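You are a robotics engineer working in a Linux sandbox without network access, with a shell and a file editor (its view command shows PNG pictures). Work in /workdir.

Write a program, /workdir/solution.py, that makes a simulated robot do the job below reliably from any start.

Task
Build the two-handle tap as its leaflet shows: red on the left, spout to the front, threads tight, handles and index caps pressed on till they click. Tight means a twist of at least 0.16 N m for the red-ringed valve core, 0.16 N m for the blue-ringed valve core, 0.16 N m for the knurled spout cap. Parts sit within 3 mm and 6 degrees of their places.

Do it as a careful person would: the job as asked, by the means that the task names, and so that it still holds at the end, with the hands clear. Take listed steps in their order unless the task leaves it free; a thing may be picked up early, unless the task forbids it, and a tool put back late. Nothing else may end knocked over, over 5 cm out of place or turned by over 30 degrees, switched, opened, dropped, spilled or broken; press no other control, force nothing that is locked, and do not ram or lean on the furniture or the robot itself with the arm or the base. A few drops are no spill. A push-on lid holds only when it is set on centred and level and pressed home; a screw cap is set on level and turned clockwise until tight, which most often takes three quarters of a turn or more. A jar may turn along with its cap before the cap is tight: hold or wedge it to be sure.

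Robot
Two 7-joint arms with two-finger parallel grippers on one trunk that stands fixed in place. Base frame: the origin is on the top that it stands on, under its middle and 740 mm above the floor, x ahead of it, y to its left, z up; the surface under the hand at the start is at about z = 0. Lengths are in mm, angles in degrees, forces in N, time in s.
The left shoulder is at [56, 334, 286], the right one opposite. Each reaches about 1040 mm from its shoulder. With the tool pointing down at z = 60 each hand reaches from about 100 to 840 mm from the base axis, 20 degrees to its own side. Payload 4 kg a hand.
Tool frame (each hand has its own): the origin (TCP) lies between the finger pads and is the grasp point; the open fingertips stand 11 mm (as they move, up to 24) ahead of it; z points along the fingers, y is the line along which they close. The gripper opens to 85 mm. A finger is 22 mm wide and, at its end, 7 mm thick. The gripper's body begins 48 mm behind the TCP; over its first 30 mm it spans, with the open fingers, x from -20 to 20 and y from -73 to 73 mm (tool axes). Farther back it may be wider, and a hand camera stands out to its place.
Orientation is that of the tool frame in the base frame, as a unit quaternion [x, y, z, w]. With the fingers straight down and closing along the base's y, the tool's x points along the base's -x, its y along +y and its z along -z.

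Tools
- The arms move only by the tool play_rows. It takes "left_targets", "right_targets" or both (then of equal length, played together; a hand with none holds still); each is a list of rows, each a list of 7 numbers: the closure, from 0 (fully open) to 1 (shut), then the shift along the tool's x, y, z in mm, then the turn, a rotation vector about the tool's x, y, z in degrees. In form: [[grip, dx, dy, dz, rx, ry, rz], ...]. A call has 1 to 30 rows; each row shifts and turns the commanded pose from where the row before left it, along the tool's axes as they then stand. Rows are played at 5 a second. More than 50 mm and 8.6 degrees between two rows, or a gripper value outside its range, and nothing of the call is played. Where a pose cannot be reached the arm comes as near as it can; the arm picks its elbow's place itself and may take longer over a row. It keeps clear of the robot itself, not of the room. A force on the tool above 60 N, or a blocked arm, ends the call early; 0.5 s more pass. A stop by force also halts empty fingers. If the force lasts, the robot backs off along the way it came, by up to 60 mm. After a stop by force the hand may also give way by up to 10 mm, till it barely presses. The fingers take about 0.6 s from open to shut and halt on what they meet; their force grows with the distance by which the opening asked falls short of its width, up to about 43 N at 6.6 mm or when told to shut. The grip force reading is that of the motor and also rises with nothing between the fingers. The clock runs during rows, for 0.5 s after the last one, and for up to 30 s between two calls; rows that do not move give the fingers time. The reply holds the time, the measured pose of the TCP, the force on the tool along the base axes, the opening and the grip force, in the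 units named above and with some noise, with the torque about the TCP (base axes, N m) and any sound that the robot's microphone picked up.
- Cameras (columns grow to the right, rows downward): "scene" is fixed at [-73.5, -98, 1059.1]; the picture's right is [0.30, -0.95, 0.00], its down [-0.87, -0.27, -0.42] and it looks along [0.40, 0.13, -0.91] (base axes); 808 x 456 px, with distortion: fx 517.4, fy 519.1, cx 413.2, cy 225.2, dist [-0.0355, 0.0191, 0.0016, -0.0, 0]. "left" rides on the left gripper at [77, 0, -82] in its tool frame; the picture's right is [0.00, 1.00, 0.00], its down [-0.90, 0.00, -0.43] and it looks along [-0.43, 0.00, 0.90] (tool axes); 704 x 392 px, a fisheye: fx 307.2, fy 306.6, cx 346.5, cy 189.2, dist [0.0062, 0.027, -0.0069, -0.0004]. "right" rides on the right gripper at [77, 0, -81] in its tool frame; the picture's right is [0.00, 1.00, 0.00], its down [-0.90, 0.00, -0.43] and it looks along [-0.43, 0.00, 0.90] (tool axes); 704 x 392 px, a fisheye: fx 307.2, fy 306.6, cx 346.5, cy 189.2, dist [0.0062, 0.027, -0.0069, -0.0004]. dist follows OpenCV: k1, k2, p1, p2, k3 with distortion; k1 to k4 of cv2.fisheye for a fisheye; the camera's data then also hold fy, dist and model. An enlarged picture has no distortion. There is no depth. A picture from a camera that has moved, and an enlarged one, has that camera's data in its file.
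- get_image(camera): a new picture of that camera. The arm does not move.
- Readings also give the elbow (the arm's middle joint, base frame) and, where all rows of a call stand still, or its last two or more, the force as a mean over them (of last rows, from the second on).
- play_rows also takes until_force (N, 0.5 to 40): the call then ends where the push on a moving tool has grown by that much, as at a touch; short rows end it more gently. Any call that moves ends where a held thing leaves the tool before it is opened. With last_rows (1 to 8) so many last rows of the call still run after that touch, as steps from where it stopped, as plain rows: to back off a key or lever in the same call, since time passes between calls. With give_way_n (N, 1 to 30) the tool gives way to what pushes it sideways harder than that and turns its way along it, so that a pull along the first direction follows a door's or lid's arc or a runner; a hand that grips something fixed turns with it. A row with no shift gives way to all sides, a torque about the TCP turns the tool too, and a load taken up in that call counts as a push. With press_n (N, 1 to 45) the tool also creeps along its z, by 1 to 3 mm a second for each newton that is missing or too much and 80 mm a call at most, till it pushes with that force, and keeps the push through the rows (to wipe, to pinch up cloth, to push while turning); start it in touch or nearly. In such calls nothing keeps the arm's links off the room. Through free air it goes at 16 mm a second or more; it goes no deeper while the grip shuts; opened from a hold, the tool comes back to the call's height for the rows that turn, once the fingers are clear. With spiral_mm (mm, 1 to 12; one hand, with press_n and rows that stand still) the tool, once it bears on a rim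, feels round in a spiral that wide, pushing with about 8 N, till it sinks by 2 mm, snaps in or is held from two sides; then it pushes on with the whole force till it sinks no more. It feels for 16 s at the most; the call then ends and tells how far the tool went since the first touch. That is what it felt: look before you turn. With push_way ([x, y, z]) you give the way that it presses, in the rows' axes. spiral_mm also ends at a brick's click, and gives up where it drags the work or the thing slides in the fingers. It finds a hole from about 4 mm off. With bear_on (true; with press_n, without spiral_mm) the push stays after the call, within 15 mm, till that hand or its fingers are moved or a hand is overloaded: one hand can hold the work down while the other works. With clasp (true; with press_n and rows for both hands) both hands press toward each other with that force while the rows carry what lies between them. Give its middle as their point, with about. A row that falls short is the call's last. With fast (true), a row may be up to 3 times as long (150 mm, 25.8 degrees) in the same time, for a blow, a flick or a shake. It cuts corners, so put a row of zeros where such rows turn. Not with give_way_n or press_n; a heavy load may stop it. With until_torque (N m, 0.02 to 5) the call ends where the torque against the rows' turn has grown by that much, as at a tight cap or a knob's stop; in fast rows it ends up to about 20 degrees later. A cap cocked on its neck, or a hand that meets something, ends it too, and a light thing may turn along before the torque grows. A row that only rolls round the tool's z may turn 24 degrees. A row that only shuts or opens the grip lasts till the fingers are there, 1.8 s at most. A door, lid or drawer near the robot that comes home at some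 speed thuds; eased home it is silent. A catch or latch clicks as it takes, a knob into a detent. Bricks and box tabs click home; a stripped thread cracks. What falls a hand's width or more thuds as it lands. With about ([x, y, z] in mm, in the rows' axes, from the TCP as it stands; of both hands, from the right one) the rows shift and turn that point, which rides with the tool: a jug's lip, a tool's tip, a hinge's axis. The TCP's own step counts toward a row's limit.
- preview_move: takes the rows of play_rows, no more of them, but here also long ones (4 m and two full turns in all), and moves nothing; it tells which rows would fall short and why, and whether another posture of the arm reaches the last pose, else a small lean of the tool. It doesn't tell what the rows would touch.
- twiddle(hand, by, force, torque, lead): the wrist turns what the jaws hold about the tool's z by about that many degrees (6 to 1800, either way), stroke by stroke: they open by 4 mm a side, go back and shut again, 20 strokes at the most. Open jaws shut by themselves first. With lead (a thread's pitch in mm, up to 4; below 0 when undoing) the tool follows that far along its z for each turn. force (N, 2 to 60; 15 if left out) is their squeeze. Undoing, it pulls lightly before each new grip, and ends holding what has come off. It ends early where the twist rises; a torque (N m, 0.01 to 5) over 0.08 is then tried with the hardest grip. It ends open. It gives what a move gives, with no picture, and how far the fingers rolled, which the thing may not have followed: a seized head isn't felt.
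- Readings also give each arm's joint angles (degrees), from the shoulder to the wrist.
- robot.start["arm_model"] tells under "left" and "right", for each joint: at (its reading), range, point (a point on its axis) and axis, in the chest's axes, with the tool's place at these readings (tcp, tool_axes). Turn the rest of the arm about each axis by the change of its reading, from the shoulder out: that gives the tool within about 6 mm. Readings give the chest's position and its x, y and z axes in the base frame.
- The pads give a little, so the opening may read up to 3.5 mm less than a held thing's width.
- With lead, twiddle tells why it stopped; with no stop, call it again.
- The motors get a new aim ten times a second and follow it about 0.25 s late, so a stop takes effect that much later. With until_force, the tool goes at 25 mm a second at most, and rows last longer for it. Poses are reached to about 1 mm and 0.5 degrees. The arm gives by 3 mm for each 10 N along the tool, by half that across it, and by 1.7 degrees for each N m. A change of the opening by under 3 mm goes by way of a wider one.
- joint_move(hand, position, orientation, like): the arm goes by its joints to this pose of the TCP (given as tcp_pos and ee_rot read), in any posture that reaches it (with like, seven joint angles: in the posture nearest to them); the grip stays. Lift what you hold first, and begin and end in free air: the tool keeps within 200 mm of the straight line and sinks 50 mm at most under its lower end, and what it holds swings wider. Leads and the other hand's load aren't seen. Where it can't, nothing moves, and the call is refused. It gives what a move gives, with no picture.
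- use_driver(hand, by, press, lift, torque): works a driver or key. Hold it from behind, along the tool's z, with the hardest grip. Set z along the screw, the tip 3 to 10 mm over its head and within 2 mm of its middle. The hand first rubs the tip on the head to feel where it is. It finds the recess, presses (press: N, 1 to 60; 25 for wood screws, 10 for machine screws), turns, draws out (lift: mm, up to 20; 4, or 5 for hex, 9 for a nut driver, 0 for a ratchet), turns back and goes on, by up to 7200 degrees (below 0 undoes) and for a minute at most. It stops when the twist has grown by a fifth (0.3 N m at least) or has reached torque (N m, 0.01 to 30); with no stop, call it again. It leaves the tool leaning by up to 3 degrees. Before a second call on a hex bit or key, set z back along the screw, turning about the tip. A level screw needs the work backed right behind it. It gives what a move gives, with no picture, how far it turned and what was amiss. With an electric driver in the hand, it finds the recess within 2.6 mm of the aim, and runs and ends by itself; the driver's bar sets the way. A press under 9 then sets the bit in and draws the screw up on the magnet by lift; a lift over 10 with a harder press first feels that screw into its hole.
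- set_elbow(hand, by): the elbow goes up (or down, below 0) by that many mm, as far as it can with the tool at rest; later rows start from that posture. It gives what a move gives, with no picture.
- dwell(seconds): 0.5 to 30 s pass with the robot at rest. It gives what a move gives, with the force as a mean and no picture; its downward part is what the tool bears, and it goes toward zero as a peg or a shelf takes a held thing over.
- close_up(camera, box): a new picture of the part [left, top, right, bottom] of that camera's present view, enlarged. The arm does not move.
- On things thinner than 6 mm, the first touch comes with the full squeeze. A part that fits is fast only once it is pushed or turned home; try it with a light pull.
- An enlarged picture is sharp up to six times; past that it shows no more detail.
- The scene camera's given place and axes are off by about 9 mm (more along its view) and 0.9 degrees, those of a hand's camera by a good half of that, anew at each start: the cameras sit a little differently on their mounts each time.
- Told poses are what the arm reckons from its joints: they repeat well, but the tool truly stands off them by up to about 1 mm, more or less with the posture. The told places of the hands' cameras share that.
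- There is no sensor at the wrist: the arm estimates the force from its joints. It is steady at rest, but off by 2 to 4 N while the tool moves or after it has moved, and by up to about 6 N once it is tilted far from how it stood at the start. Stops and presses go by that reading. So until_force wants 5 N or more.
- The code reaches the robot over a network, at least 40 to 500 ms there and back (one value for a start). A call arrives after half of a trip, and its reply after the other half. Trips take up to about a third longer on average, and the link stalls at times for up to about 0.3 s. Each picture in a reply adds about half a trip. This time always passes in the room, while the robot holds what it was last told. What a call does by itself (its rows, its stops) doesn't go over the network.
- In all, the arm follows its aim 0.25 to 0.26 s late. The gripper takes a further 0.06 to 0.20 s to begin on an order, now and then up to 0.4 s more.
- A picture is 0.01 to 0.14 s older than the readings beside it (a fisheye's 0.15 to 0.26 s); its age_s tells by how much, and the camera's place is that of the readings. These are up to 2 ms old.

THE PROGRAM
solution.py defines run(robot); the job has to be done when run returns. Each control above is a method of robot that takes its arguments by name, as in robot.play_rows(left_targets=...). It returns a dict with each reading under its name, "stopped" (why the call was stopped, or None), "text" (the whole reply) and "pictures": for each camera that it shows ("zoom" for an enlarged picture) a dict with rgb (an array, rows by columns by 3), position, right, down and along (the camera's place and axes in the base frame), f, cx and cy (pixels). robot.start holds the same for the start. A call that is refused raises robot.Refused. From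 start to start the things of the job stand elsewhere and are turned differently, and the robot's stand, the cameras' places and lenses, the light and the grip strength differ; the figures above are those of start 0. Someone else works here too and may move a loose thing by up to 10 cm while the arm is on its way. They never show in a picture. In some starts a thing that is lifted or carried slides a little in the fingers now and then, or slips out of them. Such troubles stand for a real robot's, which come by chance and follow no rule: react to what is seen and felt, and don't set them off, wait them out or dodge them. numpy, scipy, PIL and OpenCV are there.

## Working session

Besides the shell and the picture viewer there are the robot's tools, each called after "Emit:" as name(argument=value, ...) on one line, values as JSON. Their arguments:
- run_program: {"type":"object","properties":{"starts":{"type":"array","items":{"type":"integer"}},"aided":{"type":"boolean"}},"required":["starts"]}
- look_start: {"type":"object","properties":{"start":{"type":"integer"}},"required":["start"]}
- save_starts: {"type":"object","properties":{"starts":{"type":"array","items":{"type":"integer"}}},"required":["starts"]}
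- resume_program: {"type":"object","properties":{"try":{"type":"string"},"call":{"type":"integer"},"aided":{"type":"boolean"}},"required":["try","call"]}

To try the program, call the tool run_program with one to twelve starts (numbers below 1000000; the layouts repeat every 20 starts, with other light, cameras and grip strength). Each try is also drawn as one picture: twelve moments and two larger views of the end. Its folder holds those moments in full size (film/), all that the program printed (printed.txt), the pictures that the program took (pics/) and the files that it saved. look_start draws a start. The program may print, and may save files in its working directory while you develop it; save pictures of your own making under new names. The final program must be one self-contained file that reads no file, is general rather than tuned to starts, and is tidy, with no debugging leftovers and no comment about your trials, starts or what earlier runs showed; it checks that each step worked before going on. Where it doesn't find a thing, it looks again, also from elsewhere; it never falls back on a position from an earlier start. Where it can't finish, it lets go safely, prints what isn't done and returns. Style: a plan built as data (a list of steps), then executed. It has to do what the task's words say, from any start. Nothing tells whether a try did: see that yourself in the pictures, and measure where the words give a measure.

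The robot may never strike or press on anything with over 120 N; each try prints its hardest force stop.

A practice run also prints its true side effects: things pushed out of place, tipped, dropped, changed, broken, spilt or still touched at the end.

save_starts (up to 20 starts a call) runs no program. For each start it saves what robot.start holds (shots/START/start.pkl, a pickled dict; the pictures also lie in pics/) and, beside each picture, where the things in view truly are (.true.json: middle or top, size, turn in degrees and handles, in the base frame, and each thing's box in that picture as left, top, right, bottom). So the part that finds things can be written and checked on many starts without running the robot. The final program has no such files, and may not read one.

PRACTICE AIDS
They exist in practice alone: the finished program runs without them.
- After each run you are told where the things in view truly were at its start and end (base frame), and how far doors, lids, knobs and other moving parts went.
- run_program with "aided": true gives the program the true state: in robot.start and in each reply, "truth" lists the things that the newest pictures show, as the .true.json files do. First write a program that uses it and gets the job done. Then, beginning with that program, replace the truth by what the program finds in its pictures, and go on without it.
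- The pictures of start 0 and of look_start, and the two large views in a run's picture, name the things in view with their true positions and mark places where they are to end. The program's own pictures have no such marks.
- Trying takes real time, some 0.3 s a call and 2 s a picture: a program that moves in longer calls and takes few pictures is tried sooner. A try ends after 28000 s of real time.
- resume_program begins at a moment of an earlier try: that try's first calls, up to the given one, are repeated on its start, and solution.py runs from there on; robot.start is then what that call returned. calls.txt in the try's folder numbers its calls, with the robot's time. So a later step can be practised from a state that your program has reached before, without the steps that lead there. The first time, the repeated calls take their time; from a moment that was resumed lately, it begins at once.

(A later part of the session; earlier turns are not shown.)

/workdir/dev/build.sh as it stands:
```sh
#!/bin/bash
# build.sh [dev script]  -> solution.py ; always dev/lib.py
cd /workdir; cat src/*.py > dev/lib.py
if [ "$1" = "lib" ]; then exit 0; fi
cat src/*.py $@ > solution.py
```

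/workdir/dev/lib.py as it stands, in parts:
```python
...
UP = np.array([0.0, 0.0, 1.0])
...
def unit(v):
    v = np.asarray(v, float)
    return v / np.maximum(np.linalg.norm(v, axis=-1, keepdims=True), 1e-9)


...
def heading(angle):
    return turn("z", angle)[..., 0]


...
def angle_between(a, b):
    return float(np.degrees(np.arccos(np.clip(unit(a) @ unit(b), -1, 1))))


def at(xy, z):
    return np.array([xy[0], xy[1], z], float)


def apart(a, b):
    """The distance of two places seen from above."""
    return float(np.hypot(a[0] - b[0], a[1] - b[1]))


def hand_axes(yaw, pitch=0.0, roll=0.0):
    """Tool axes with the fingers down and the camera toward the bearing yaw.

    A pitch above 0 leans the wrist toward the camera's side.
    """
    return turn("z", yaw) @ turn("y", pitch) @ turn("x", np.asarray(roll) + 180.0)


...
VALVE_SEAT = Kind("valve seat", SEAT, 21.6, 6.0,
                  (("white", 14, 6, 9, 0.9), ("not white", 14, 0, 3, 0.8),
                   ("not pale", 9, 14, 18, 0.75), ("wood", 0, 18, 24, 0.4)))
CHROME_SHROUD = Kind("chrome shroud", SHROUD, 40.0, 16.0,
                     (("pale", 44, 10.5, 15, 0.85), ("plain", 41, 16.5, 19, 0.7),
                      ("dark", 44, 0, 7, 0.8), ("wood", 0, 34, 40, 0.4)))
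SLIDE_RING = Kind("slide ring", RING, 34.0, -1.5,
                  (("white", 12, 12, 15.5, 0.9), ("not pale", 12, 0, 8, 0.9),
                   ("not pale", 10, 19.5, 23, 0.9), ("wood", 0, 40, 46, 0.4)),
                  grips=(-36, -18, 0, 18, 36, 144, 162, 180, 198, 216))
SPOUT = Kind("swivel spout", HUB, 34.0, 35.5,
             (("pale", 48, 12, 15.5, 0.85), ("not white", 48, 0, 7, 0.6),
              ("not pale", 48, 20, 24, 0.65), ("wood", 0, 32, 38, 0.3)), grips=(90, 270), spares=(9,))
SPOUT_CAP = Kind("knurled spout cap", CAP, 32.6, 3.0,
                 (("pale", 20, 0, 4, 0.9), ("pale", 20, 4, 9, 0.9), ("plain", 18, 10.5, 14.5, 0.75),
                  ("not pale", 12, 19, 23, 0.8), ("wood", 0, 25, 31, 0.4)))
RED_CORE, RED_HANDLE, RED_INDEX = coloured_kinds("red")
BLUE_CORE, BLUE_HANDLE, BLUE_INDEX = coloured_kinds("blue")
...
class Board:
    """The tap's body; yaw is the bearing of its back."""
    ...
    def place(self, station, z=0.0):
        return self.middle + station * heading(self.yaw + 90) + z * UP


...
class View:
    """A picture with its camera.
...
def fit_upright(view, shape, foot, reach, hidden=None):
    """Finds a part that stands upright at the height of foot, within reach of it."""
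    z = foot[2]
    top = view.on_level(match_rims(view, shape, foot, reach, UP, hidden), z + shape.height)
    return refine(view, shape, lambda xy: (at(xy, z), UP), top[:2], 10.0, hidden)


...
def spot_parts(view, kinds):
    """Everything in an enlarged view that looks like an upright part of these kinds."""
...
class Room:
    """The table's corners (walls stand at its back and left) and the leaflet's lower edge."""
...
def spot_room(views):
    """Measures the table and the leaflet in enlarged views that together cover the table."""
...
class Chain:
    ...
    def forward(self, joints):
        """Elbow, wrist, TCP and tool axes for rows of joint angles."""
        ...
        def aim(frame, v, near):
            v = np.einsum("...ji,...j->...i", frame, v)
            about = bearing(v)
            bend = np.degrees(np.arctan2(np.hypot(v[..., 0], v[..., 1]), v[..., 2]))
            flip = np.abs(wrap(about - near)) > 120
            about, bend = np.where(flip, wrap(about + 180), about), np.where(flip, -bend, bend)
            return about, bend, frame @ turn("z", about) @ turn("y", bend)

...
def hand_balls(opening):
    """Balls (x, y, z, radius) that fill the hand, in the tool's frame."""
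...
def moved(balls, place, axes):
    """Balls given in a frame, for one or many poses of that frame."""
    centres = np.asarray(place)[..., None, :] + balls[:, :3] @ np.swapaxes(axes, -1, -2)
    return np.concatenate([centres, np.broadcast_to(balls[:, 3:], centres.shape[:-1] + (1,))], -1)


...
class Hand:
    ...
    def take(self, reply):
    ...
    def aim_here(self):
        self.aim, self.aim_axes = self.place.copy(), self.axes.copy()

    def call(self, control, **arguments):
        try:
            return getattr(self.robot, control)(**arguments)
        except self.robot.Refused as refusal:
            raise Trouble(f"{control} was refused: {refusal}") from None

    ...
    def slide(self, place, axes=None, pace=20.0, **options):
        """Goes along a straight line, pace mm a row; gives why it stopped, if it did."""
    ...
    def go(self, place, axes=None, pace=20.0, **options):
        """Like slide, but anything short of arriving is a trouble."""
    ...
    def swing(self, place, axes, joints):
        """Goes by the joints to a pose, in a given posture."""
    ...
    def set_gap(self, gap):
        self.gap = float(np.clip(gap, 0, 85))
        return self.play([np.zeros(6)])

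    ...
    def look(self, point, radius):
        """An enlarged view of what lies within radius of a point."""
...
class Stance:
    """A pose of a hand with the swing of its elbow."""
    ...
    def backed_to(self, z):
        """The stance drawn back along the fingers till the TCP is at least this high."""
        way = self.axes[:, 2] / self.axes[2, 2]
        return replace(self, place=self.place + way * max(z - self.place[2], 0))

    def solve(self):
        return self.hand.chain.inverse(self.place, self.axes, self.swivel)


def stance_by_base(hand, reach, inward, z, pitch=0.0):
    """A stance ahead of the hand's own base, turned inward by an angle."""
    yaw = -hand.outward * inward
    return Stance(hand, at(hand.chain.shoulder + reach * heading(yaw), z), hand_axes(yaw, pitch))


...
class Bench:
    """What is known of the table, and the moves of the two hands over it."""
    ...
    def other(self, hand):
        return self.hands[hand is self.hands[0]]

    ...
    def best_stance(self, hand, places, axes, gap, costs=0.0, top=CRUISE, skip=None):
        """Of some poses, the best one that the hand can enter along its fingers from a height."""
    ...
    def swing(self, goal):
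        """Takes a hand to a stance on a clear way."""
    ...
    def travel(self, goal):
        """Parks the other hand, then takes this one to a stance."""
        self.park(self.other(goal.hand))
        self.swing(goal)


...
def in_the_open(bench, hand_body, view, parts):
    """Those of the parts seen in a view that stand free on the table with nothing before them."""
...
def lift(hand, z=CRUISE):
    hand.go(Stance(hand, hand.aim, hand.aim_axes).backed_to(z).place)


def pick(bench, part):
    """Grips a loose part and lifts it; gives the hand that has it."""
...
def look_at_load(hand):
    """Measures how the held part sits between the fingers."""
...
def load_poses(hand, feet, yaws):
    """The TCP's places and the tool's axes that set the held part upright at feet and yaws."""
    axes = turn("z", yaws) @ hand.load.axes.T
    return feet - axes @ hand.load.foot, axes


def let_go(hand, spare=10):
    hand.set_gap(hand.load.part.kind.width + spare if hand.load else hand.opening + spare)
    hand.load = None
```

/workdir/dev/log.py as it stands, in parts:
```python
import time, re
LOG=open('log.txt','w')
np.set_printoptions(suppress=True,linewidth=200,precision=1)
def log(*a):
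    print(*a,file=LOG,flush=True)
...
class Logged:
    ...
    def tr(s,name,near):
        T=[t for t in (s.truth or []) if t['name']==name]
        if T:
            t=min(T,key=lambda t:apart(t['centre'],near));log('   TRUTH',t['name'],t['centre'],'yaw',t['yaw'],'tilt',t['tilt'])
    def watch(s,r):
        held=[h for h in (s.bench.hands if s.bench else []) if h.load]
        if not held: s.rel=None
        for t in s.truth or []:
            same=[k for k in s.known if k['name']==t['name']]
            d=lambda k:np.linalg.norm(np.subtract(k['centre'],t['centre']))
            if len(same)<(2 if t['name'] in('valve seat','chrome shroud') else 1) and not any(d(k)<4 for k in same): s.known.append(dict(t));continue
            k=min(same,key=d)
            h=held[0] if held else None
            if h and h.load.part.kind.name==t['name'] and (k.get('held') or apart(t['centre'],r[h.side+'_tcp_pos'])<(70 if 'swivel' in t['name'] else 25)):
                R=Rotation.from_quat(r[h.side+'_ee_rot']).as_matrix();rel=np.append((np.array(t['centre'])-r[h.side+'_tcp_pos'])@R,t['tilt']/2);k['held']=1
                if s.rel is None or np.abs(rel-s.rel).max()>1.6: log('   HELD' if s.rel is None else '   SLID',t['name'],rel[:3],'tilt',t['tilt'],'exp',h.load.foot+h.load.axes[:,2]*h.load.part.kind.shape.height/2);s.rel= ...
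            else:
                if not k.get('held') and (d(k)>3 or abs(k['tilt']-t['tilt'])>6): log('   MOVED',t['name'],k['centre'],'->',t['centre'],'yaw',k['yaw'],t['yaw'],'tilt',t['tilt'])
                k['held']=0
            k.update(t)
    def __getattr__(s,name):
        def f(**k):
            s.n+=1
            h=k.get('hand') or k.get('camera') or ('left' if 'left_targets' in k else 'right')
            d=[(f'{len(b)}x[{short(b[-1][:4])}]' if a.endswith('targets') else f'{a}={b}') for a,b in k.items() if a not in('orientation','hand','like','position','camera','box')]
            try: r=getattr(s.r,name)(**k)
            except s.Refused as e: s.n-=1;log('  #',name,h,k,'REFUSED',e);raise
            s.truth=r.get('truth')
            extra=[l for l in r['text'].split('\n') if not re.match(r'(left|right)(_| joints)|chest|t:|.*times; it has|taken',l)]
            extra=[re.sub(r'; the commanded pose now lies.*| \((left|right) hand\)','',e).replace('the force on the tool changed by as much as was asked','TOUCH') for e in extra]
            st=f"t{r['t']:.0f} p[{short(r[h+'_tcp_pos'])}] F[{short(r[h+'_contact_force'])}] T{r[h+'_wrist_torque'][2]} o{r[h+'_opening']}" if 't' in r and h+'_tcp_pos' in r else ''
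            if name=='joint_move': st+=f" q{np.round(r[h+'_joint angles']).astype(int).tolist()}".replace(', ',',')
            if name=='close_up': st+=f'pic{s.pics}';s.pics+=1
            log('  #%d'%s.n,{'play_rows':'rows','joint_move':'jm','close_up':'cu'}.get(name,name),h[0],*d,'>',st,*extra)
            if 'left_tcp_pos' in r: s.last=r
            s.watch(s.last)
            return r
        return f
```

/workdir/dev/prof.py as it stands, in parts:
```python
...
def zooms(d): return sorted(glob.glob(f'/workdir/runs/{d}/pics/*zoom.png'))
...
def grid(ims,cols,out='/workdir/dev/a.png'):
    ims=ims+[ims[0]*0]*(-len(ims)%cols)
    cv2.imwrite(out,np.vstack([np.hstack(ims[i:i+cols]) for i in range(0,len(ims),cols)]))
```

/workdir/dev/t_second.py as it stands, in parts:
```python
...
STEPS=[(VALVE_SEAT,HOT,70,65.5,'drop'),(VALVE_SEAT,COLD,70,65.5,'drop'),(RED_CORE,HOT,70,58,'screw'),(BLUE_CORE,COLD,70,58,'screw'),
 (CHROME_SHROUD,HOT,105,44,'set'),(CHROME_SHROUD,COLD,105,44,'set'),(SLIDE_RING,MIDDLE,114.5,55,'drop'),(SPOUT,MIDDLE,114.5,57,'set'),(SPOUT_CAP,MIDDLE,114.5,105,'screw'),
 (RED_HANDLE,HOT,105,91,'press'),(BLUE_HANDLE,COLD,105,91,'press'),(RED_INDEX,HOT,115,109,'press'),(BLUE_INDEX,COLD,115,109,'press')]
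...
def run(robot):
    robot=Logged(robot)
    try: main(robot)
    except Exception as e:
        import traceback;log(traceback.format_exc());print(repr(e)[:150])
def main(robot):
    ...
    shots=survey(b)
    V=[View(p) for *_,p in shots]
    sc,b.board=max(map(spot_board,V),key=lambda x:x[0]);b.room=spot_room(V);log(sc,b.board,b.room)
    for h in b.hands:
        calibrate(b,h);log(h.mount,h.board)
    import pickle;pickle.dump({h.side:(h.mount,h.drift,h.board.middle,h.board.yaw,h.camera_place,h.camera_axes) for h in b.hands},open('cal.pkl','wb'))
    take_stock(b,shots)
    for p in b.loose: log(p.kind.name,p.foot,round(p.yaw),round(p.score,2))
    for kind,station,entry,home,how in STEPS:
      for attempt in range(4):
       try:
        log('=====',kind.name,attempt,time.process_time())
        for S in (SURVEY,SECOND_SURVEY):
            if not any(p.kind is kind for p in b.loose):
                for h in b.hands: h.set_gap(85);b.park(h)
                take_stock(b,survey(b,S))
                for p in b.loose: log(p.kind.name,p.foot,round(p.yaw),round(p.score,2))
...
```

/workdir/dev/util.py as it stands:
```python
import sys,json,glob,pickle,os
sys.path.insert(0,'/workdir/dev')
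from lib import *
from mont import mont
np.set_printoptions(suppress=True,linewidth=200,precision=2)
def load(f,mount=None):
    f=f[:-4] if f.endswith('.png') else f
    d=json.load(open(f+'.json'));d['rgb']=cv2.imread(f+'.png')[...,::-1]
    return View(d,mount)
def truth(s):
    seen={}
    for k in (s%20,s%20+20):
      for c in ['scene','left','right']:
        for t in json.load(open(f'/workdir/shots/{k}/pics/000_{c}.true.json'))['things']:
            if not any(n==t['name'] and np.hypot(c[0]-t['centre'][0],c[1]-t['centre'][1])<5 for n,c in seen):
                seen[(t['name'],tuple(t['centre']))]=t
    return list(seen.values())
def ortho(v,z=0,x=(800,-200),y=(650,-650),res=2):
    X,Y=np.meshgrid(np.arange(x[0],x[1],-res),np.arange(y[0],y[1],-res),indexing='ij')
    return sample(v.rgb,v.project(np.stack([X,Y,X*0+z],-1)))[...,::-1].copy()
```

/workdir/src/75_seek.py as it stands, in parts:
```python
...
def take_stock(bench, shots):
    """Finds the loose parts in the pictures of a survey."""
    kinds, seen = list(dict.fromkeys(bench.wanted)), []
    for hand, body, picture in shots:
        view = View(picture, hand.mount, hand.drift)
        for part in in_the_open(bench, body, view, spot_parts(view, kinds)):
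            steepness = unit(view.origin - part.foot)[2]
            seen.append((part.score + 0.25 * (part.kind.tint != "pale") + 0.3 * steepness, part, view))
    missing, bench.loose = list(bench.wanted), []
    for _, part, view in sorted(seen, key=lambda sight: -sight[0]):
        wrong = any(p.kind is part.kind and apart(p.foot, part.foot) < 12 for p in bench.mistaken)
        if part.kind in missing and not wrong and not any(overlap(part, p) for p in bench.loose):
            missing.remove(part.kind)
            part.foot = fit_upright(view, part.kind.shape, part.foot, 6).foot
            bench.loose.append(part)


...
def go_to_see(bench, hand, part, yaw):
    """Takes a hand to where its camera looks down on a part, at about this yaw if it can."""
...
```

```bash
cd /workdir && sed -n '124,143p;170,186p' runs/014_start26/log2.txt | cut -c1-190; echo; sed -n '108,121p' runs/014_start27/log2.txt | cut -c1-190; echo; sed -n '350,361p' runs/014_start22/log2.txt | cut -c1-190;  echo; sed -n '139,151p' runs/014_start23/log2.txt | cut -c1-190
```

```text
   TRUTH valve seat [355.0, -122.0, 51.0] yaw 127.0 tilt 0
===== red-ringed valve core 0 23.435672014
  #90 jm r > t190 p[212.8,89.4,139.9] F[0.8,0.6,-1.6] T0.08 o85.1 q[69,30,-1,101,1,50,-56]
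  #91 cu r > pic25
red-ringed valve core score 0.98 quality 0.65 at [215.6  87.7   0. ] yaw 0.0
grasp right [215.6  87.7  35.5] yaw 15 tilt 0 swivel 0 cost 0.1 gap 48.5
  #92 rows r 1x[0.4,0,0,0] > t192 p[213.5,89.0,140.0] F[0.9,0.9,-1.8] T0.1 o48.4
  #93 jm r > t193 p[215.2,87.6,139.8] F[-0.4,1.9,-1.9] T0.02 o48.4 q[69,29,-1,101,1,50,-56]
  #94 rows r 3x[0.4,0,0,15.7] > t194 p[215.7,87.5,92.7] F[0.5,2.0,-1.0] T-0.05 o48.4
   MOVED red-ringed valve core [214.0, 88.0, 23.0] -> [157.0, 69.0, 23.0] yaw 106.0 106.0 tilt 0
  #95 rows r 12x[0.4,0,0,4.8] until_force=9 > t197 p[215.7,87.8,35.2] F[0.2,1.1,0.6] T0.14 o48.4
  #96 rows r 1x[1.0,0,0,0] > t198 p[215.7,87.8,35.4] F[0.1,1.3,0.2] T0.1 o0.0
!!!!! TROUBLE the fingers missed the red-ringed valve core
  #97 rows r 1x[0.5,0,0,0] > t200 p[215.7,87.8,35.4] F[0.2,1.4,0.2] T0.09 o38.9
  #98 rows r 6x[0.5,0,0,-17.4] > t202 p[215.5,87.1,139.9] F[0.5,1.5,-2.1] T-0.29 o38.9
===== red-ringed valve core 1 23.707990562
  #99 jm r > t203 p[215.5,87.2,139.5] F[0.5,1.6,-1.4] T-0.26 o38.9 q[68,29,-1,101,1,50,-55]
  #100 cu r > pic26
!!!!! TROUBLE the red-ringed valve core is not where it was
===== red-ringed valve core 2 23.868750239
  #116 jm l > t229 p[495.3,237.6,649.8] F[-1.1,-2.7,0.6] T0.1 o85.1 q[13,9,2,38,0,104,0]
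  #117 jm r > t233 p[155.4,69.7,139.9] F[1.8,1.5,-0.6] T0.02 o85.1 q[75,26,-2,107,1,47,-3]
  #118 cu r > pic35
red-ringed valve core score 0.93 quality 0.64 at [157.3  68.7   0. ] yaw 0.0
grasp right [157.3  68.7  35.5] yaw 75 tilt 0 swivel 0 cost 0.0 gap 48.5
  #119 rows r 1x[0.4,0,0,0] > t235 p[155.6,69.4,139.8] F[2.0,2.0,-0.4] T0.05 o48.1
  #120 jm r > t236 p[156.7,68.7,139.7] F[0.5,2.0,-0.5] T-0.07 o48.1 q[75,26,-2,108,1,47,-2]
  #121 rows r 3x[0.4,0,0,15.7] > t237 p[157.1,68.7,92.7] F[0.6,1.1,0.4] T0.19 o48.1
  #122 rows r 12x[0.4,0,0,4.8] until_force=9 > t240 p[157.3,68.6,34.9] F[0.6,1.5,1.0] T-0.1 o48.1
  #123 rows r 1x[1.0,0,0,0] > t242 p[157.4,68.8,35.3] F[0.6,1.6,0.5] T-0.08 o30.1
  #124 rows r 6x[1.0,0,0,-17.4] > t244 p[157.7,68.3,140.2] F[0,1.3,-1.7] T0.15 o0.0 stopped in row 6: the held thing left the tool; the commanded pose is now the measured one
   MOVED red-ringed valve core [157.0, 69.0, 23.0] -> [129.0, 101.0, 14.0] yaw 106.0 12.0 tilt 118
!!!!! TROUBLE the right hand did not arrive: stopped in row 6 (right hand): the held thing left the tool; the commanded pose is now the measured one
===== red-ringed valve core 3 32.65516979
  #125 rows l 1x[0,0,0,0] > t245 p[495.1,237.7,650.1] F[-2.0,-1.5,0.8] T0.01 o85.1
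  #126 rows r 1x[0,0,0,0] > t246 p[157.6,68.4,140.1] F[-0.1,1.0,-1.9] T0.24 o85.1
  #127 jm r > t250 p[495.1,-238.1,649.9] F[-0.9,2.1,0.1] T-0.26 o85.1 q[14,9,3,38,-1,104,1]

   TRUTH valve seat [355.0, -172.0, 51.0] yaw -154.0 tilt 0
===== red-ringed valve core 0 21.449803775
  #77 jm r > t171 p[265.1,-139.6,139.9] F[-0.8,-0.1,0.5] T-0.13 o85.3 q[44,12,1,130,0,38,-42]
  #78 cu r > pic24
red-ringed valve core score 0.97 quality 0.74 at [ 264.6 -139.8    0. ] yaw 0.0
grasp right [ 264.6 -139.8   35.5] yaw 0 tilt 0 swivel 0 cost 0.0 gap 48.5
  #79 rows r 1x[0.4,0,0,0] > t172 p[264.8,-139.5,139.9] F[-0.2,-0.5,0.6] T-0.15 o48.3
  #80 jm r > t174 p[264.8,-139.6,139.9] F[-0.4,-1.0,0.5] T-0.22 o48.3 q[44,12,1,130,0,38,-42]
  #81 rows r 3x[0.4,0,0,15.7] > t175 p[263.8,-139.6,92.2] F[-1.7,0.2,-0.1] T-0.21 o48.3
   MOVED red-ringed valve core [265.0, -139.0, 23.0] -> [252.0, -86.0, 23.0] yaw -92.0 -94.0 tilt 0
  #82 rows r 12x[0.4,0,0,4.8] until_force=9 > t178 p[264.2,-139.6,34.9] F[1.1,2.2,-0.7] T0.04 o48.3
  #83 rows r 1x[1.0,0,0,0] > t179 p[264.3,-139.5,35.1] F[1.0,2.0,-1.7] T-0.05 o0.0
!!!!! TROUBLE the fingers missed the red-ringed valve core
  #84 rows r 1x[0.5,0,0,0] > t181 p[264.3,-139.5,35.1] F[1.2,1.2,-1.4] T-0.07 o38.9

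  #242 jm l > t742 p[495.1,238.1,650.1] F[-1.5,-0.8,-1.5] T-0.13 o85.2 q[14,8,3,38,-1,103,1]
  #243 jm r > t747 p[291.7,-364.6,140.7] F[0.7,0.7,-0.9] T-0.05 o85.2 q[-8,6,1,137,0,36,-15]
  #244 cu r > pic50
blue-ringed cross handle score 0.96 quality 0.64 at [ 293.6 -363.4    0. ] yaw 20.8
grasp right [ 293.1 -363.1   30.1] yaw -24 tilt 15 swivel 0 cost 32.6 gap 50.0
  #245 rows r 1x[0.4,0,0,0] > t749 p[291.6,-364.6,139.4] F[1.0,-0.5,-1.4] T0.04 o50.4
  #246 jm r > t750 p[320.3,-375.2,139.9] F[-0.3,1.2,1.4] T0.03 o50.4 q[-12,20,2,121,-4,54,-8]
  #247 rows r 4x[0.4,0,0,19.1] > t752 p[301.3,-367.3,65.8] F[0.5,-1.2,1.3] T-0.04 o50.4
  #248 rows r 8x[0.4,0,0,4.7] until_force=9 > t754 p[293.2,-362.9,29.4] F[-0.5,0.8,0.5] T0.08 o50.4
  #249 rows r 1x[1.0,0,0,0] > t756 p[293.0,-363.3,29.7] F[-0.4,0.1,1.0] T-0.01 o46.3
!!!!! TROUBLE the fingers missed the blue-ringed cross handle
  #250 rows r 1x[0.4,0,0,0] > t757 p[293.0,-363.3,29.7] F[-0.4,-0.5,1.3] T-0.03 o54.0

  #98 jm r > t296 p[473.0,-320.6,139.6] F[4.0,1.0,0.8] T0.09 o85.1 q[3,26,3,107,-2,47,-80]
  #99 cu r > pic27
blue-ringed valve core score 0.99 quality 0.61 at [ 473.3 -319.9    0. ] yaw 0.0
grasp right [ 473.4 -319.4   36.3] yaw -105 tilt 15 swivel 0 cost 32.8 gap 48.5
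  #100 rows r 1x[0.4,0,0,0] > t298 p[473.1,-320.6,140.0] F[3.7,0.8,0.6] T0.03 o47.9
  #101 jm r > t300 p[466.0,-346.6,140.1] F[2.7,0.3,-1.3] T0.09 o47.9 q[-13,25,1,111,-22,46,-75]
  #102 rows r 3x[0.4,0,0,15.9] > t301 p[469.8,-334.4,93.7] F[4.3,-1.2,0.2] T0.29 o47.9
  #103 rows r 12x[0.4,0,0,5.0] until_force=9 > t304 p[473.7,-319.2,35.7] F[4.7,-0.1,0.5] T0.27 o47.9
  #104 rows r 1x[1.0,0,0,0] > t305 p[473.8,-319.3,35.8] F[4.8,0.1,0] T0.25 o30.4
  #105 rows r 6x[1.0,0,0,-17.9] > t307 p[465.9,-346.5,139.2] F[4.2,0.8,-1.7] T0.14 o30.4
   HELD blue-ringed valve core [ 3.8 -0.2 12.6] tilt 0 exp [ 4.   0.  12.4]
!!!!! TROUBLE the right hand has no clear way
Traceback (most recent call last):
```

```bash
cd /workdir
for s in 21 23 25 27; do grep -h "Room" runs/014_start$s/log2.txt | sed 's/array//g' | cut -c1-220; done; sed -n '228,258p' runs/014_start27/log2.txt | grep -E "cu|shroud" | cut -c1-150; sed -n '136,145p' runs/014_start25/log2.txt | cut -c1-170
python3 - <<'EOF'
import sys; sys.path.insert(0,'/workdir/dev')
from prof import *
a=zooms('014_start21');b=zooms('014_start27');c=zooms('014_start23')
grid([cv2.resize(cv2.imread(f),(560,560),interpolation=cv2.INTER_AREA) for f in (a[0],b[0],b[42],c[2],b[43],zooms('014_start26')[-5])],3)
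EOF
```

```text
0.7423237562179565 Board(middle=([354.,  -0.,   0.]), yaw=0.0) Room(low=([ -60., -446.]), high=([752., 540.]), leaflet=([526.,  38.,   0.]), leaflet_yaw=1)
0.5669847726821899 Board(middle=([255., -54.,   0.]), yaw=0.0) Room(low=([-166., -496.]), high=([640., 494.]), leaflet=([424., -52.,   0.]), leaflet_yaw=-1)
0.49716630578041077 Board(middle=([306.,  48.,   0.]), yaw=0.0) Room(low=([-104., -396.]), high=([702., 598.]), leaflet=([482.,  58.,   0.]), leaflet_yaw=-1)
0.5522986054420471 Board(middle=([ 363., -102.,    0.]), yaw=0.0) Room(low=([ -62., -548.]), high=([752., 452.]), leaflet=([532., -38.,   0.]), leaflet_yaw=-1)
  #155 cu r > pic42
   TRUTH chrome shroud [355.0, -28.0, 66.0] yaw -110.0 tilt 0
===== chrome shroud 0 31.95775357
  #157 cu r > pic43
!!!!! TROUBLE the chrome shroud is not where it was
===== chrome shroud 1 32.693900045
  #162 cu l > pic44
  #163 cu l > pic45
  #165 cu r > pic46
  #166 cu r > pic47
  #168 cu l > pic48
  #169 cu l > pic49
  #171 cu r > pic50
  #172 cu r > pic51
chrome shroud [ 44.  -38.4   0. ] 0 0.97
!!!!! TROUBLE there is no room to grip the chrome shroud
   TRUTH red-ringed valve core [305.0, 122.0, 81.0] yaw -39.0 tilt 0
===== blue-ringed valve core 0 21.641539541
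  #97 jm l > t286 p[303.5,123.1,230.3] F[-1.0,1.5,1.3] T-0.17 o85.2 q[40,7,-1,115,0,58,51]
  #98 jm l > t290 p[-51.0,-179.0,239.5] F[-2.0,0.9,1.5] T0.02 o85.2 q[103,32,1,76,0,73,98]
  #99 cu l > pic27
blue-ringed valve core score 0.99 quality 0.68 at [   7.3 -200.1    0. ] yaw 0.0
grasp left [   7.1 -200.5   36.3] yaw 60 tilt 15 swivel 0 cost 40.9 gap 48.5
  #100 rows l 1x[0.4,0,0,0] > t291 p[-50.9,-178.9,240.0] F[-0.5,0.3,0.5] T0.06 o49.3
!!!!! TROUBLE the left hand has no clear way
===== blue-ringed valve core 1 22.609785358
```

View /workdir/dev/a.png

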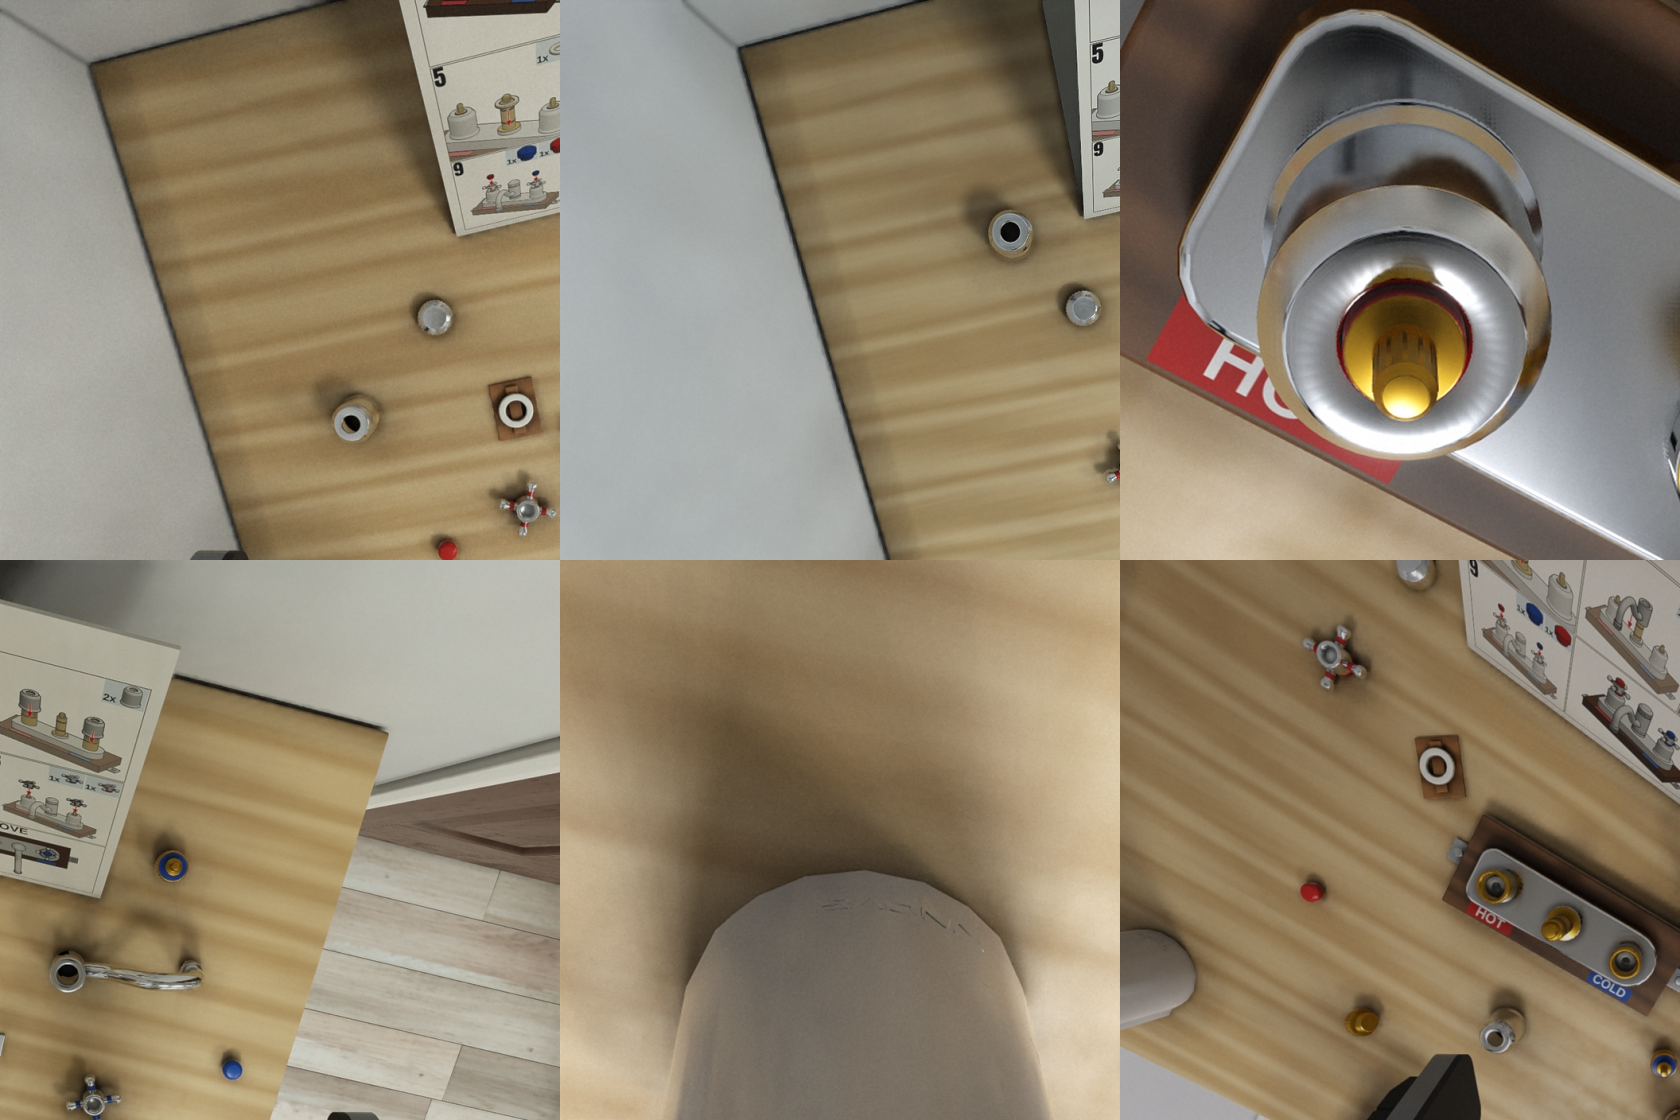

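```bash
cd /workdir && cat > dev/fake.py <<'EOF'
import sys; sys.path.insert(0,'/workdir/dev')
from prof import *
import lib
lib.note=lambda *a:None
KINDS=[VALVE_SEAT,VALVE_SEAT,RED_CORE,BLUE_CORE,CHROME_SHROUD,CHROME_SHROUD,SLIDE_RING,SPOUT,SPOUT_CAP,RED_HANDLE,BLUE_HANDLE,RED_INDEX,BLUE_INDEX]
class FakeRobot:
    class Refused(Exception): pass
    def __init__(s,start): s.start=pickle.load(open(f'/workdir/shots/{start%40}/start.pkl','rb'))
def true_parts(s):
    out=[]
    for t in truth(s):
        k=[k for k in KINDS if k.name==t['name']]
        if not k: continue
        k=k[0];c=np.array(t['centre'],float);yaw=t['yaw']
        if k is SPOUT: yaw-=90;c=c-60*heading(yaw)
        out.append((k,at(c,7 if k is SLIDE_RING else 0),yaw))
    return out
def replay(run):
    """bench with calibration and first survey's shots"""
    s=int(run.split('start')[1]);b=Bench(FakeRobot(s),KINDS)
    f=f'/workdir/runs/{run}/cal.pkl'
    if os.path.exists(f):
        cal=pickle.load(open(f,'rb'))
        for h in b.hands:
            h.mount,h.drift,m,y,h.camera_place,h.camera_axes=cal[h.side];h.board=Board(m,y)
    shots=[shot(b,run,i,b.hands[(i//2)%2]) for i in range(8)]
    V=[View(p) for *_,p in shots]
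    b.board=b.hands[1].board or max(map(spot_board,V),key=lambda x:x[0])[1]
    f=f'/workdir/runs/{run}/room.pkl'
    if not os.path.exists(f): pickle.dump(vars(spot_room(V)),open(f,'wb'))
    b.room=Room(**pickle.load(open(f,'rb')))
    return b,shots,s
def shot(b,run,i,h):
    p=load(zooms(run)[i]).picture;p['rgb']=np.ascontiguousarray(p['rgb'])
    told=View(p,drift=h.drift);h.axes=told.axes@h.camera_axes.T;h.place=told.origin-h.axes@h.camera_place
    return (h,moved(hand_balls(85),h.place,h.axes),p)
EOF
cat > /tmp/e1.py <<'EOF'
import sys; sys.path.insert(0,'/workdir/dev')
from fake import *
from collections import defaultdict
T=defaultdict(list);F=defaultdict(list)
for r in (21,22,23,25,26,27):
    b,shots,s=replay(f'014_start{r}');tp=true_parts(s);best=defaultdict(lambda:(0,0))
    for h,body,p in shots:
        v=View(p,h.mount,h.drift)
        for part in in_the_open(b,body,v,spot_parts(v,list(dict.fromkeys(KINDS)))):
            q=fit_upright(v,part.kind.shape,part.foot,6).quality
            m=[i for i,(k,f,y) in enumerate(tp) if k is part.kind and apart(f,part.foot)<10]
            if m: best[m[0]]=max(best[m[0]],(round(part.score,2),round(q,2)),key=lambda x:x[0]*x[1])
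            else: F[part.kind.name].append((round(part.score,2),round(q,2),'on' if any(apart(f,part.foot)<15 for k,f,y in tp) else ''))
    for i,(k,f,y) in enumerate(tp): T[k.name].append(best[i])
for k in T: print(k,'T',' '.join(f'{a}/{b}' for a,b in T[k]));print('    F',' '.join(f'{a}/{b}{c}' for a,b,c in sorted(F[k],key=lambda x:-x[0]*x[1])[:8]))
EOF
time python3 /tmp/e1.py
```

```text
valve seat T 1.0/0.79 1.0/0.79 1.0/0.97 1.0/0.87 1.0/0.92 0.98/0.87 1.0/0.95 1.0/0.98 1.0/0.89 1.0/0.85 1.0/0.91 1.0/0.87
    F 0.57/0.34on 0.44/0.43on 0.54/0.35on 0.43/0.4on 0.37/0.46on 0.38/0.42 0.38/0.42on 0.45/0.34on
chrome shroud T 0.54/0.73 0.98/0.85 0.99/0.85 0.91/0.81 0.61/0.65 0.98/0.78 0.98/0.83 0.99/0.84 0.98/0.67 0.92/0.59 0.53/0.8 0.99/0.76
    F 0.71/0.52on 0.69/0.51on 0.67/0.5on 0.68/0.47on 0.65/0.49on 0.65/0.48on 0.68/0.43on 0.59/0.49on
slide ring T 1.0/1.0 1.0/0.98 1.0/1.0 1.0/1.0 1.0/1.0 1.0/0.98
    F 0.7/0.48on 0.44/0.59 0.52/0.49on 0.38/0.63 0.5/0.45 0.68/0.32on 0.35/0.47 0.26/0.58
swivel spout T 1.0/0.85 0.99/0.89 0.98/0.94 0.99/0.89 0.99/0.97 0.99/0.94
    F 0.67/0.46on 0.45/0.44 0.87/0.21 0.35/0.52on 0.28/0.63on 0.37/0.46on 0.39/0.38 0.36/0.41on
red-ringed valve core T 0.98/0.74 0.99/0.78 0.98/0.82 1.0/0.73 0.98/0.8 0.98/0.86
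    F 
red-ringed cross handle T 0.96/0.57 0.96/0.85 0.85/0.34 0.97/0.43 0.95/0.59 0.96/0.49
    F 0.38/0.18 0.28/0.19
red index cap T 1.0/0.73 0.98/0.83 1.0/0.58 1.0/0.69 0.99/0.77 1.0/0.94
    F 0.57/0.42on 0.42/0.45on 0.51/0.37on 0.46/0.41on 0.45/0.38on 0.41/0.38on 0.38/0.39on 0.29/0.45on
blue-ringed valve core T 0.83/0.7 0.98/0.79 1.0/0.73 0.56/0.87 0.98/0.85 1.0/0.8
    F 
blue-ringed cross handle T 0.73/0.42 0.96/0.62 0.9/0.62 0.95/0.54 0.96/0.45 0.95/0.59
    F 0.31/0.09
blue index cap T 1.0/0.55 0.88/0.78 1.0/0.81 1.0/0.69 1.0/0.78 1.0/0.77
    F 0.48/0.54on 0.39/0.47on 0.35/0.46on 0.39/0.41on 0.42/0.37on 0.27/0.41on 0.33/0.31on
knurled spout cap T 1.0/0.62 1.0/0.58 1.0/0.61 1.0/0.57 1.0/0.56 1.0/0.56
    F 0.82/0.62on 0.73/0.56on 0.75/0.52on 0.94/0.4on 0.78/0.47on 0.68/0.53on 0.81/0.42on 0.62/0.53on
real	2m18.676s
user	2m19.307s
sys	0m3.305s
```

```bash
cd /workdir && python3 - <<'EOF'
s=open('/workdir/dev/log.py').read()
a=s.index("    def watch");b=s.index("    def __getattr__")
s=s[:a]+'''    def watch(s,r):
        held=[h for h in (s.bench.hands if s.bench else []) if h.load]
        h=held[0] if held else None
        if not h: s.rel=None
        T=list(s.truth or [])
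        if h:
            R=Rotation.from_quat(r[h.side+'_ee_rot']).as_matrix();P=np.array(r[h.side+'_tcp_pos'])
            mine=[t for t in T if t['name']==h.load.part.kind.name and np.linalg.norm(t['centre']-P)<(95 if 'swivel' in t['name'] else 42)]
            if mine and h.gap<1:
                t=min(mine,key=lambda t:np.linalg.norm(t['centre']-P));rel=(t['centre']-P)@R
                tilt=t['tilt']-angle_between((R@h.load.axes)[:,2],UP)
                if s.rel is None or np.abs(rel-s.rel[:3]).max()>1.9 or abs(tilt-s.rel[3])>3: log('   HELD' if s.rel is None else '   SLID',t['name'],rel,'tilt %.0f'%tilt,'exp',h.load.foot+h.load.axes[:,2]*h.load.part.kind.shape.height/2);s.rel=np.append(rel,tilt)
        for t in T:
            if h and t['name']==h.load.part.kind.name or t['centre'][2]>45: continue
            if not any(k['name']==t['name'] and np.linalg.norm(np.subtract(k['centre'],t['centre']))<3 and abs(k['tilt']-t['tilt'])<6 for k in s.known):
                old=[k for k in s.known if k['name']==t['name']]
                if len(old)>=(2 if t['name'] in('valve seat','chrome shroud') else 1): log('   MOVED',t['name'],'->',t['centre'],'yaw',t['yaw'],'tilt',t['tilt'])
                s.known.append(dict(t))
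'''+s[b:]
s=s.replace("st+=f'pic{s.pics}';s.pics+=1","st+=f'pic{s.pics}';print(json.dumps([s.pics,h,s.truth]),file=TRUTHS,flush=True);s.pics+=1")
s=s.replace("import time, re\n","import time, re, json\nTRUTHS=open('truths.txt','w')\n")
open('/workdir/dev/log.py','w').write(s)
s=open('/workdir/src/75_seek.py').read()
s=s.replace("""            steepness = unit(view.origin - part.foot)[2]
            seen.append((part.score + 0.25 * (part.kind.tint != "pale") + 0.3 * steepness, part, view))
""","""            fit = fit_upright(view, part.kind.shape, part.foot, 6)
            seen.append((part.score * fit.quality + 0.25 * (part.kind.tint != "pale"), part, view))
""")
open('/workdir/src/75_seek.py','w').write(s)
s=open('/workdir/dev/t_second.py').read()
head=s[:s.index("    for kind,station,entry,home,how in STEPS:")]
open('/workdir/dev/t_show.py','w').write(head+'''    for kind in (VALVE_SEAT,BLUE_CORE,CHROME_SHROUD,SLIDE_RING,SPOUT_CAP,RED_HANDLE,BLUE_INDEX,SPOUT):
      try:
        log('=====',kind.name)
        part=min((p for p in b.loose if p.kind is kind),key=lambda p:apart(p.foot,b.board.middle))
        h=pick(b,part);o=b.other(h);s=h.outward;back=Stance(h,h.aim.copy(),h.aim_axes.copy(),h.swivel)
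        A=Stance(h,np.array([380,30*s,330.]),hand_axes(0))
        b.travel(A)
        B=Stance(h,A.place,hand_axes(90*s,80))
        h.swing(B.place,B.axes,B.solve()[0])
        mid=h.place+h.axes@(h.load.foot+h.load.axes[:,2]*kind.shape.height/2)
        for pl,ax in ((mid+[-77,0,130],hand_axes(0)),(mid+[0,-110*s,80],hand_axes(-90*s,35))):
            C=Stance(o,pl,ax);o.swing(C.place,C.axes,C.solve()[0]);o.take(o.call('dwell',seconds=0.5))
            o.look(mid,130 if kind is SPOUT else 40);log('SHOW',kind.name,o.side,robot.pics-1,json.dumps([(h.place+h.axes@h.load.foot).round(2).tolist(),(h.axes@h.load.axes).round(4).tolist()]))
        C=stance_by_base(o,445,12,650,-30);o.swing(C.place,C.axes,C.solve()[0])
        h.swing(A.place,A.axes,A.solve()[0])
        b.travel(back);let_go(h);h.set_gap(85);h.take(h.call('dwell',seconds=3));lift(h,260);h.look(part.foot,200)
        t=min((t for t in robot.truth if t['name']==kind.name),key=lambda t:apart(t['centre'],part.foot));log('FELL',t)
        part.foot=at(t['centre'],0);b.loose.append(part)
        for yaw in (0,120,240):
            go_to_see(b,h,part,yaw);h.look(np.array(t['centre']),120 if kind is SPOUT else 60)
      except Exception as e: log('!!!!! TROUBLE',repr(e))
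    for kind,station,entry,home,how in (STEPS[0],STEPS[2]):
        part=max((p for p in b.loose if p.kind is kind),key=lambda p:apart(p.foot,b.board.middle))
        h=pick(b,part)
        st=b.best_stance(h,*load_poses(h,h.board.place(station,home),np.arange(0,360,15.)),kind.width+10,top=180)
        zt=lambda z: st.place+(z-home)*UP
        b.travel(st.backed_to(180));look_at_load(h);h.go(zt(entry+4))
        h.slide(zt(home-(0 if how=='drop' else 3)),pace=3,until_force=8)
        if how=='screw':
            for T in (0.08,0.08,0.08,0.16,0.3,0.3,0.45,0.6,0.9,1.5,2.5):
                r=h.take(h.call('twiddle',hand=h.side,by=1500 if T<0.1 else 300,force=25,torque=T,lead=1.5));h.aim_here();h.gap=h.opening;robot.tr(kind.name,h.place)
        let_go(h);lift(h,190);h.set_gap(85)
''')
EOF
dev/build.sh dev/log.py dev/t_show.py; python3 - <<'EOF'
import sys; sys.path.insert(0,'/workdir/dev')
from fake import *
b=Bench(FakeRobot(0),KINDS)
for h in b.hands:
    s=h.outward;o=b.other(h);mid=np.array([380,10*s,325])
    for st in (Stance(h,np.array([380,30*s,330.]),hand_axes(90*s,80)),Stance(o,mid+[-77,0,130],hand_axes(0)),Stance(o,mid+[0,-110*s,80],hand_axes(-90*s,35))):
        q,sp=st.solve();print(q.round(),sp.round(),st.hand.chain.forward(q)[0].round())
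EOF
```

```text
[ -1.  25.  -0. 128. -85.  81. -27.] 17.0 [241. 333. 666.]
[ 54.  15.  -0.  61.   0. 103. -54.] 14.0 [ 125. -239.  691.]
[  9.   2.  -0.  97. -35.  77. -93.] 40.0 [  73. -328.  706.]
[ -1.  25.  -0. 128. -85.  81. -27.] 17.0 [ 241. -333.  666.]
[ 54.  15.  -0.  61.   0. 103. -54.] 14.0 [125. 239. 691.]
[  9.   2.  -0.  97. -35.  78. -93.] 39.0 [ 73. 328. 706.]
```

Emit:
run_program(starts=[0], aided=true)

```text
start 0: the program ran to its end; ended at 320 s after 116 calls; force stops 0; side effects: mixer shroud hot is still touched; picture: runs/015_start0/film.png
truly, at the start (base frame, mm): valve seat middle [195.0, 223.0, 7.0], turned 28.0 degrees; chrome shroud middle [295.0, 173.0, 22.0], turned -102.0 degrees; valve seat middle [397.0, -365.0, 7.0], turned 7.0 degrees; chrome shroud middle [340.0, -359.0, 22.0], turned -21.0 degrees; slide ring middle [445.0, 195.0, 10.0], turned -85.0 degrees; swivel spout middle [441.0, -204.0, 40.0], turned 2.0 degrees; red-ringed valve core middle [284.0, 275.0, 23.0], turned -145.0 degrees; red-ringed cross handle middle [477.0, 278.0, 12.0], turned -92.0 degrees; red index cap middle [179.0, 286.0, 8.0], turned -51.0 degrees; blue-ringed valve core middle [268.0, -101.0, 23.0], turned -110.0 degrees; blue-ringed cross handle middle [367.0, -263.0, 12.0], turned -96.0 degrees; blue index cap middle [246.0, -360.0, 8.0], turned -115.0 degrees; knurled spout cap middle [349.0, 245.0, 10.0], turned -82.0 degrees; two-handle tap leaflet middle [598.0, 2.0, 133.0], turned -89.0 degrees; ring rest middle [445.0, 195.0, 4.0], turned -85.0 degrees
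truly, at the end (base frame, mm): valve seat middle [177.0, 225.0, 7.0], turned 9.0 degrees; chrome shroud middle [450.0, 196.0, 22.0], turned -34.0 degrees; valve seat middle [397.0, -365.0, 7.0], turned 7.0 degrees; chrome shroud middle [340.0, -359.0, 22.0], turned -21.0 degrees; slide ring middle [470.0, 75.0, 3.0], turned -77.0 degrees; swivel spout middle [441.0, -204.0, 40.0], turned 2.0 degrees; red-ringed valve core middle [284.0, 275.0, 23.0], turned -145.0 degrees; red-ringed cross handle middle [477.0, 278.0, 12.0], turned -92.0 degrees; red index cap middle [179.0, 286.0, 8.0], turned -51.0 degrees; blue-ringed valve core middle [316.0, -166.0, 14.0], turned 52.0 degrees; blue-ringed cross handle middle [367.0, -263.0, 12.0], turned -96.0 degrees; blue index cap middle [246.0, -360.0, 8.0], turned -115.0 degrees; knurled spout cap middle [349.0, 245.0, 10.0], turned -82.0 degrees; ring rest middle [457.0, 127.0, 4.0], turned -85.0 degrees; two-handle tap leaflet middle [598.0, 2.0, 133.0], turned -89.0 degrees
Trouble('the left hand has no clear way')
```

```bash
cd /workdir && grep -E "=====|TROUBLE|FELL|MOVED|SLID|heard|SHOW" runs/015_start0/log.txt | cut -c1-170 | head -40; python3 - <<'EOF'
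import sys; sys.path.insert(0,'/workdir/dev')
from prof import *
a=zooms('015_start0');print(len(a))
grid([cv2.resize(cv2.imread(a[i]),(440,440),interpolation=cv2.INTER_AREA) for i in (19,20,22,23,26,27,29,30,33,34,36,37)],4)
EOF
```

```text
===== valve seat
SHOW valve seat left 19 [[380.26, -0.93, 324.61], [[-1.0, -0.0002, -0.002], [0.002, -0.1706, -0.9853], [-0.0002, -0.9853, 0.1706]]]
SHOW valve seat left 20 [[380.26, -0.93, 324.61], [[-1.0, -0.0002, -0.002], [0.002, -0.1706, -0.9853], [-0.0002, -0.9853, 0.1706]]]
  #64 rows r 1x[0.6,0,0,0] > t193 p[195.2,223.0,140.1] F[-1.4,2.9,0.4] T-0.2 o31.9 heard: thud
   MOVED valve seat -> [177.0, 225.0, 7.0] yaw 9.0 tilt 0
FELL {'name': 'valve seat', 'centre': [177.0, 225.0, 7.0], 'size': [22.0, 21.0, 14.0], 'yaw': 9.0, 'tilt': 0, 'foot_top_z': [0.0, 14.0]}
!!!!! TROUBLE Trouble('the right hand has no clear way')
===== blue-ringed valve core
SHOW blue-ringed valve core left 23 [[379.83, 5.26, 323.73], [[-0.5024, 0.8647, -0.0012], [-0.1522, -0.0898, -0.9843], [-0.8512, -0.4943, 0.1767]]]
SHOW blue-ringed valve core left 24 [[379.83, 5.26, 323.73], [[-0.5024, 0.8647, -0.0012], [-0.1522, -0.0898, -0.9843], [-0.8512, -0.4943, 0.1767]]]
  #88 rows r 1x[0.5,0,0,0] > t252 p[267.0,-101.3,139.5] F[0.3,1.7,0.5] T-0.11 o40.0 heard: thud
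   MOVED blue-ringed valve core -> [316.0, -166.0, 14.0] yaw 52.0 tilt 118
FELL {'name': 'blue-ringed valve core', 'centre': [316.0, -166.0, 14.0], 'size': [30.0, 30.0, 45.0], 'yaw': 52.0, 'tilt': 118, 'foot_top_z': [-14.0, 41.0]}
===== chrome shroud
!!!!! TROUBLE Trouble('joint_move was refused: it found no way there; nothing moved')
===== slide ring
  #111 rows l 1x[0.4,0,0,0] > t312 p[445.0,197.5,139.6] F[-1.3,-4.0,-3.1] T-0.02 o52.4 heard: thud
   MOVED slide ring -> [453.0, 175.0, 6.0] yaw -81.0 tilt 13
   MOVED slide ring -> [470.0, 75.0, 3.0] yaw -77.0 tilt 0
   MOVED ring rest -> [457.0, 127.0, 4.0] yaw -85.0 tilt 0
   SLID chrome shroud [5.  0.2 6.9] tilt -0 exp [ 0.3  0.  16.2]
!!!!! TROUBLE Trouble('the fingers missed the slide ring')
===== knurled spout cap
!!!!! TROUBLE Trouble('the left hand has no clear way')
===== red-ringed cross handle
!!!!! TROUBLE Trouble('the left hand has no clear way')
===== blue index cap
!!!!! TROUBLE Trouble('the left hand has no clear way')
===== swivel spout
!!!!! TROUBLE Trouble('the left hand has no clear way')
31Traceback (most recent call last):
  File "<stdin>", line 4, in <module>
IndexError: list index out of range
```

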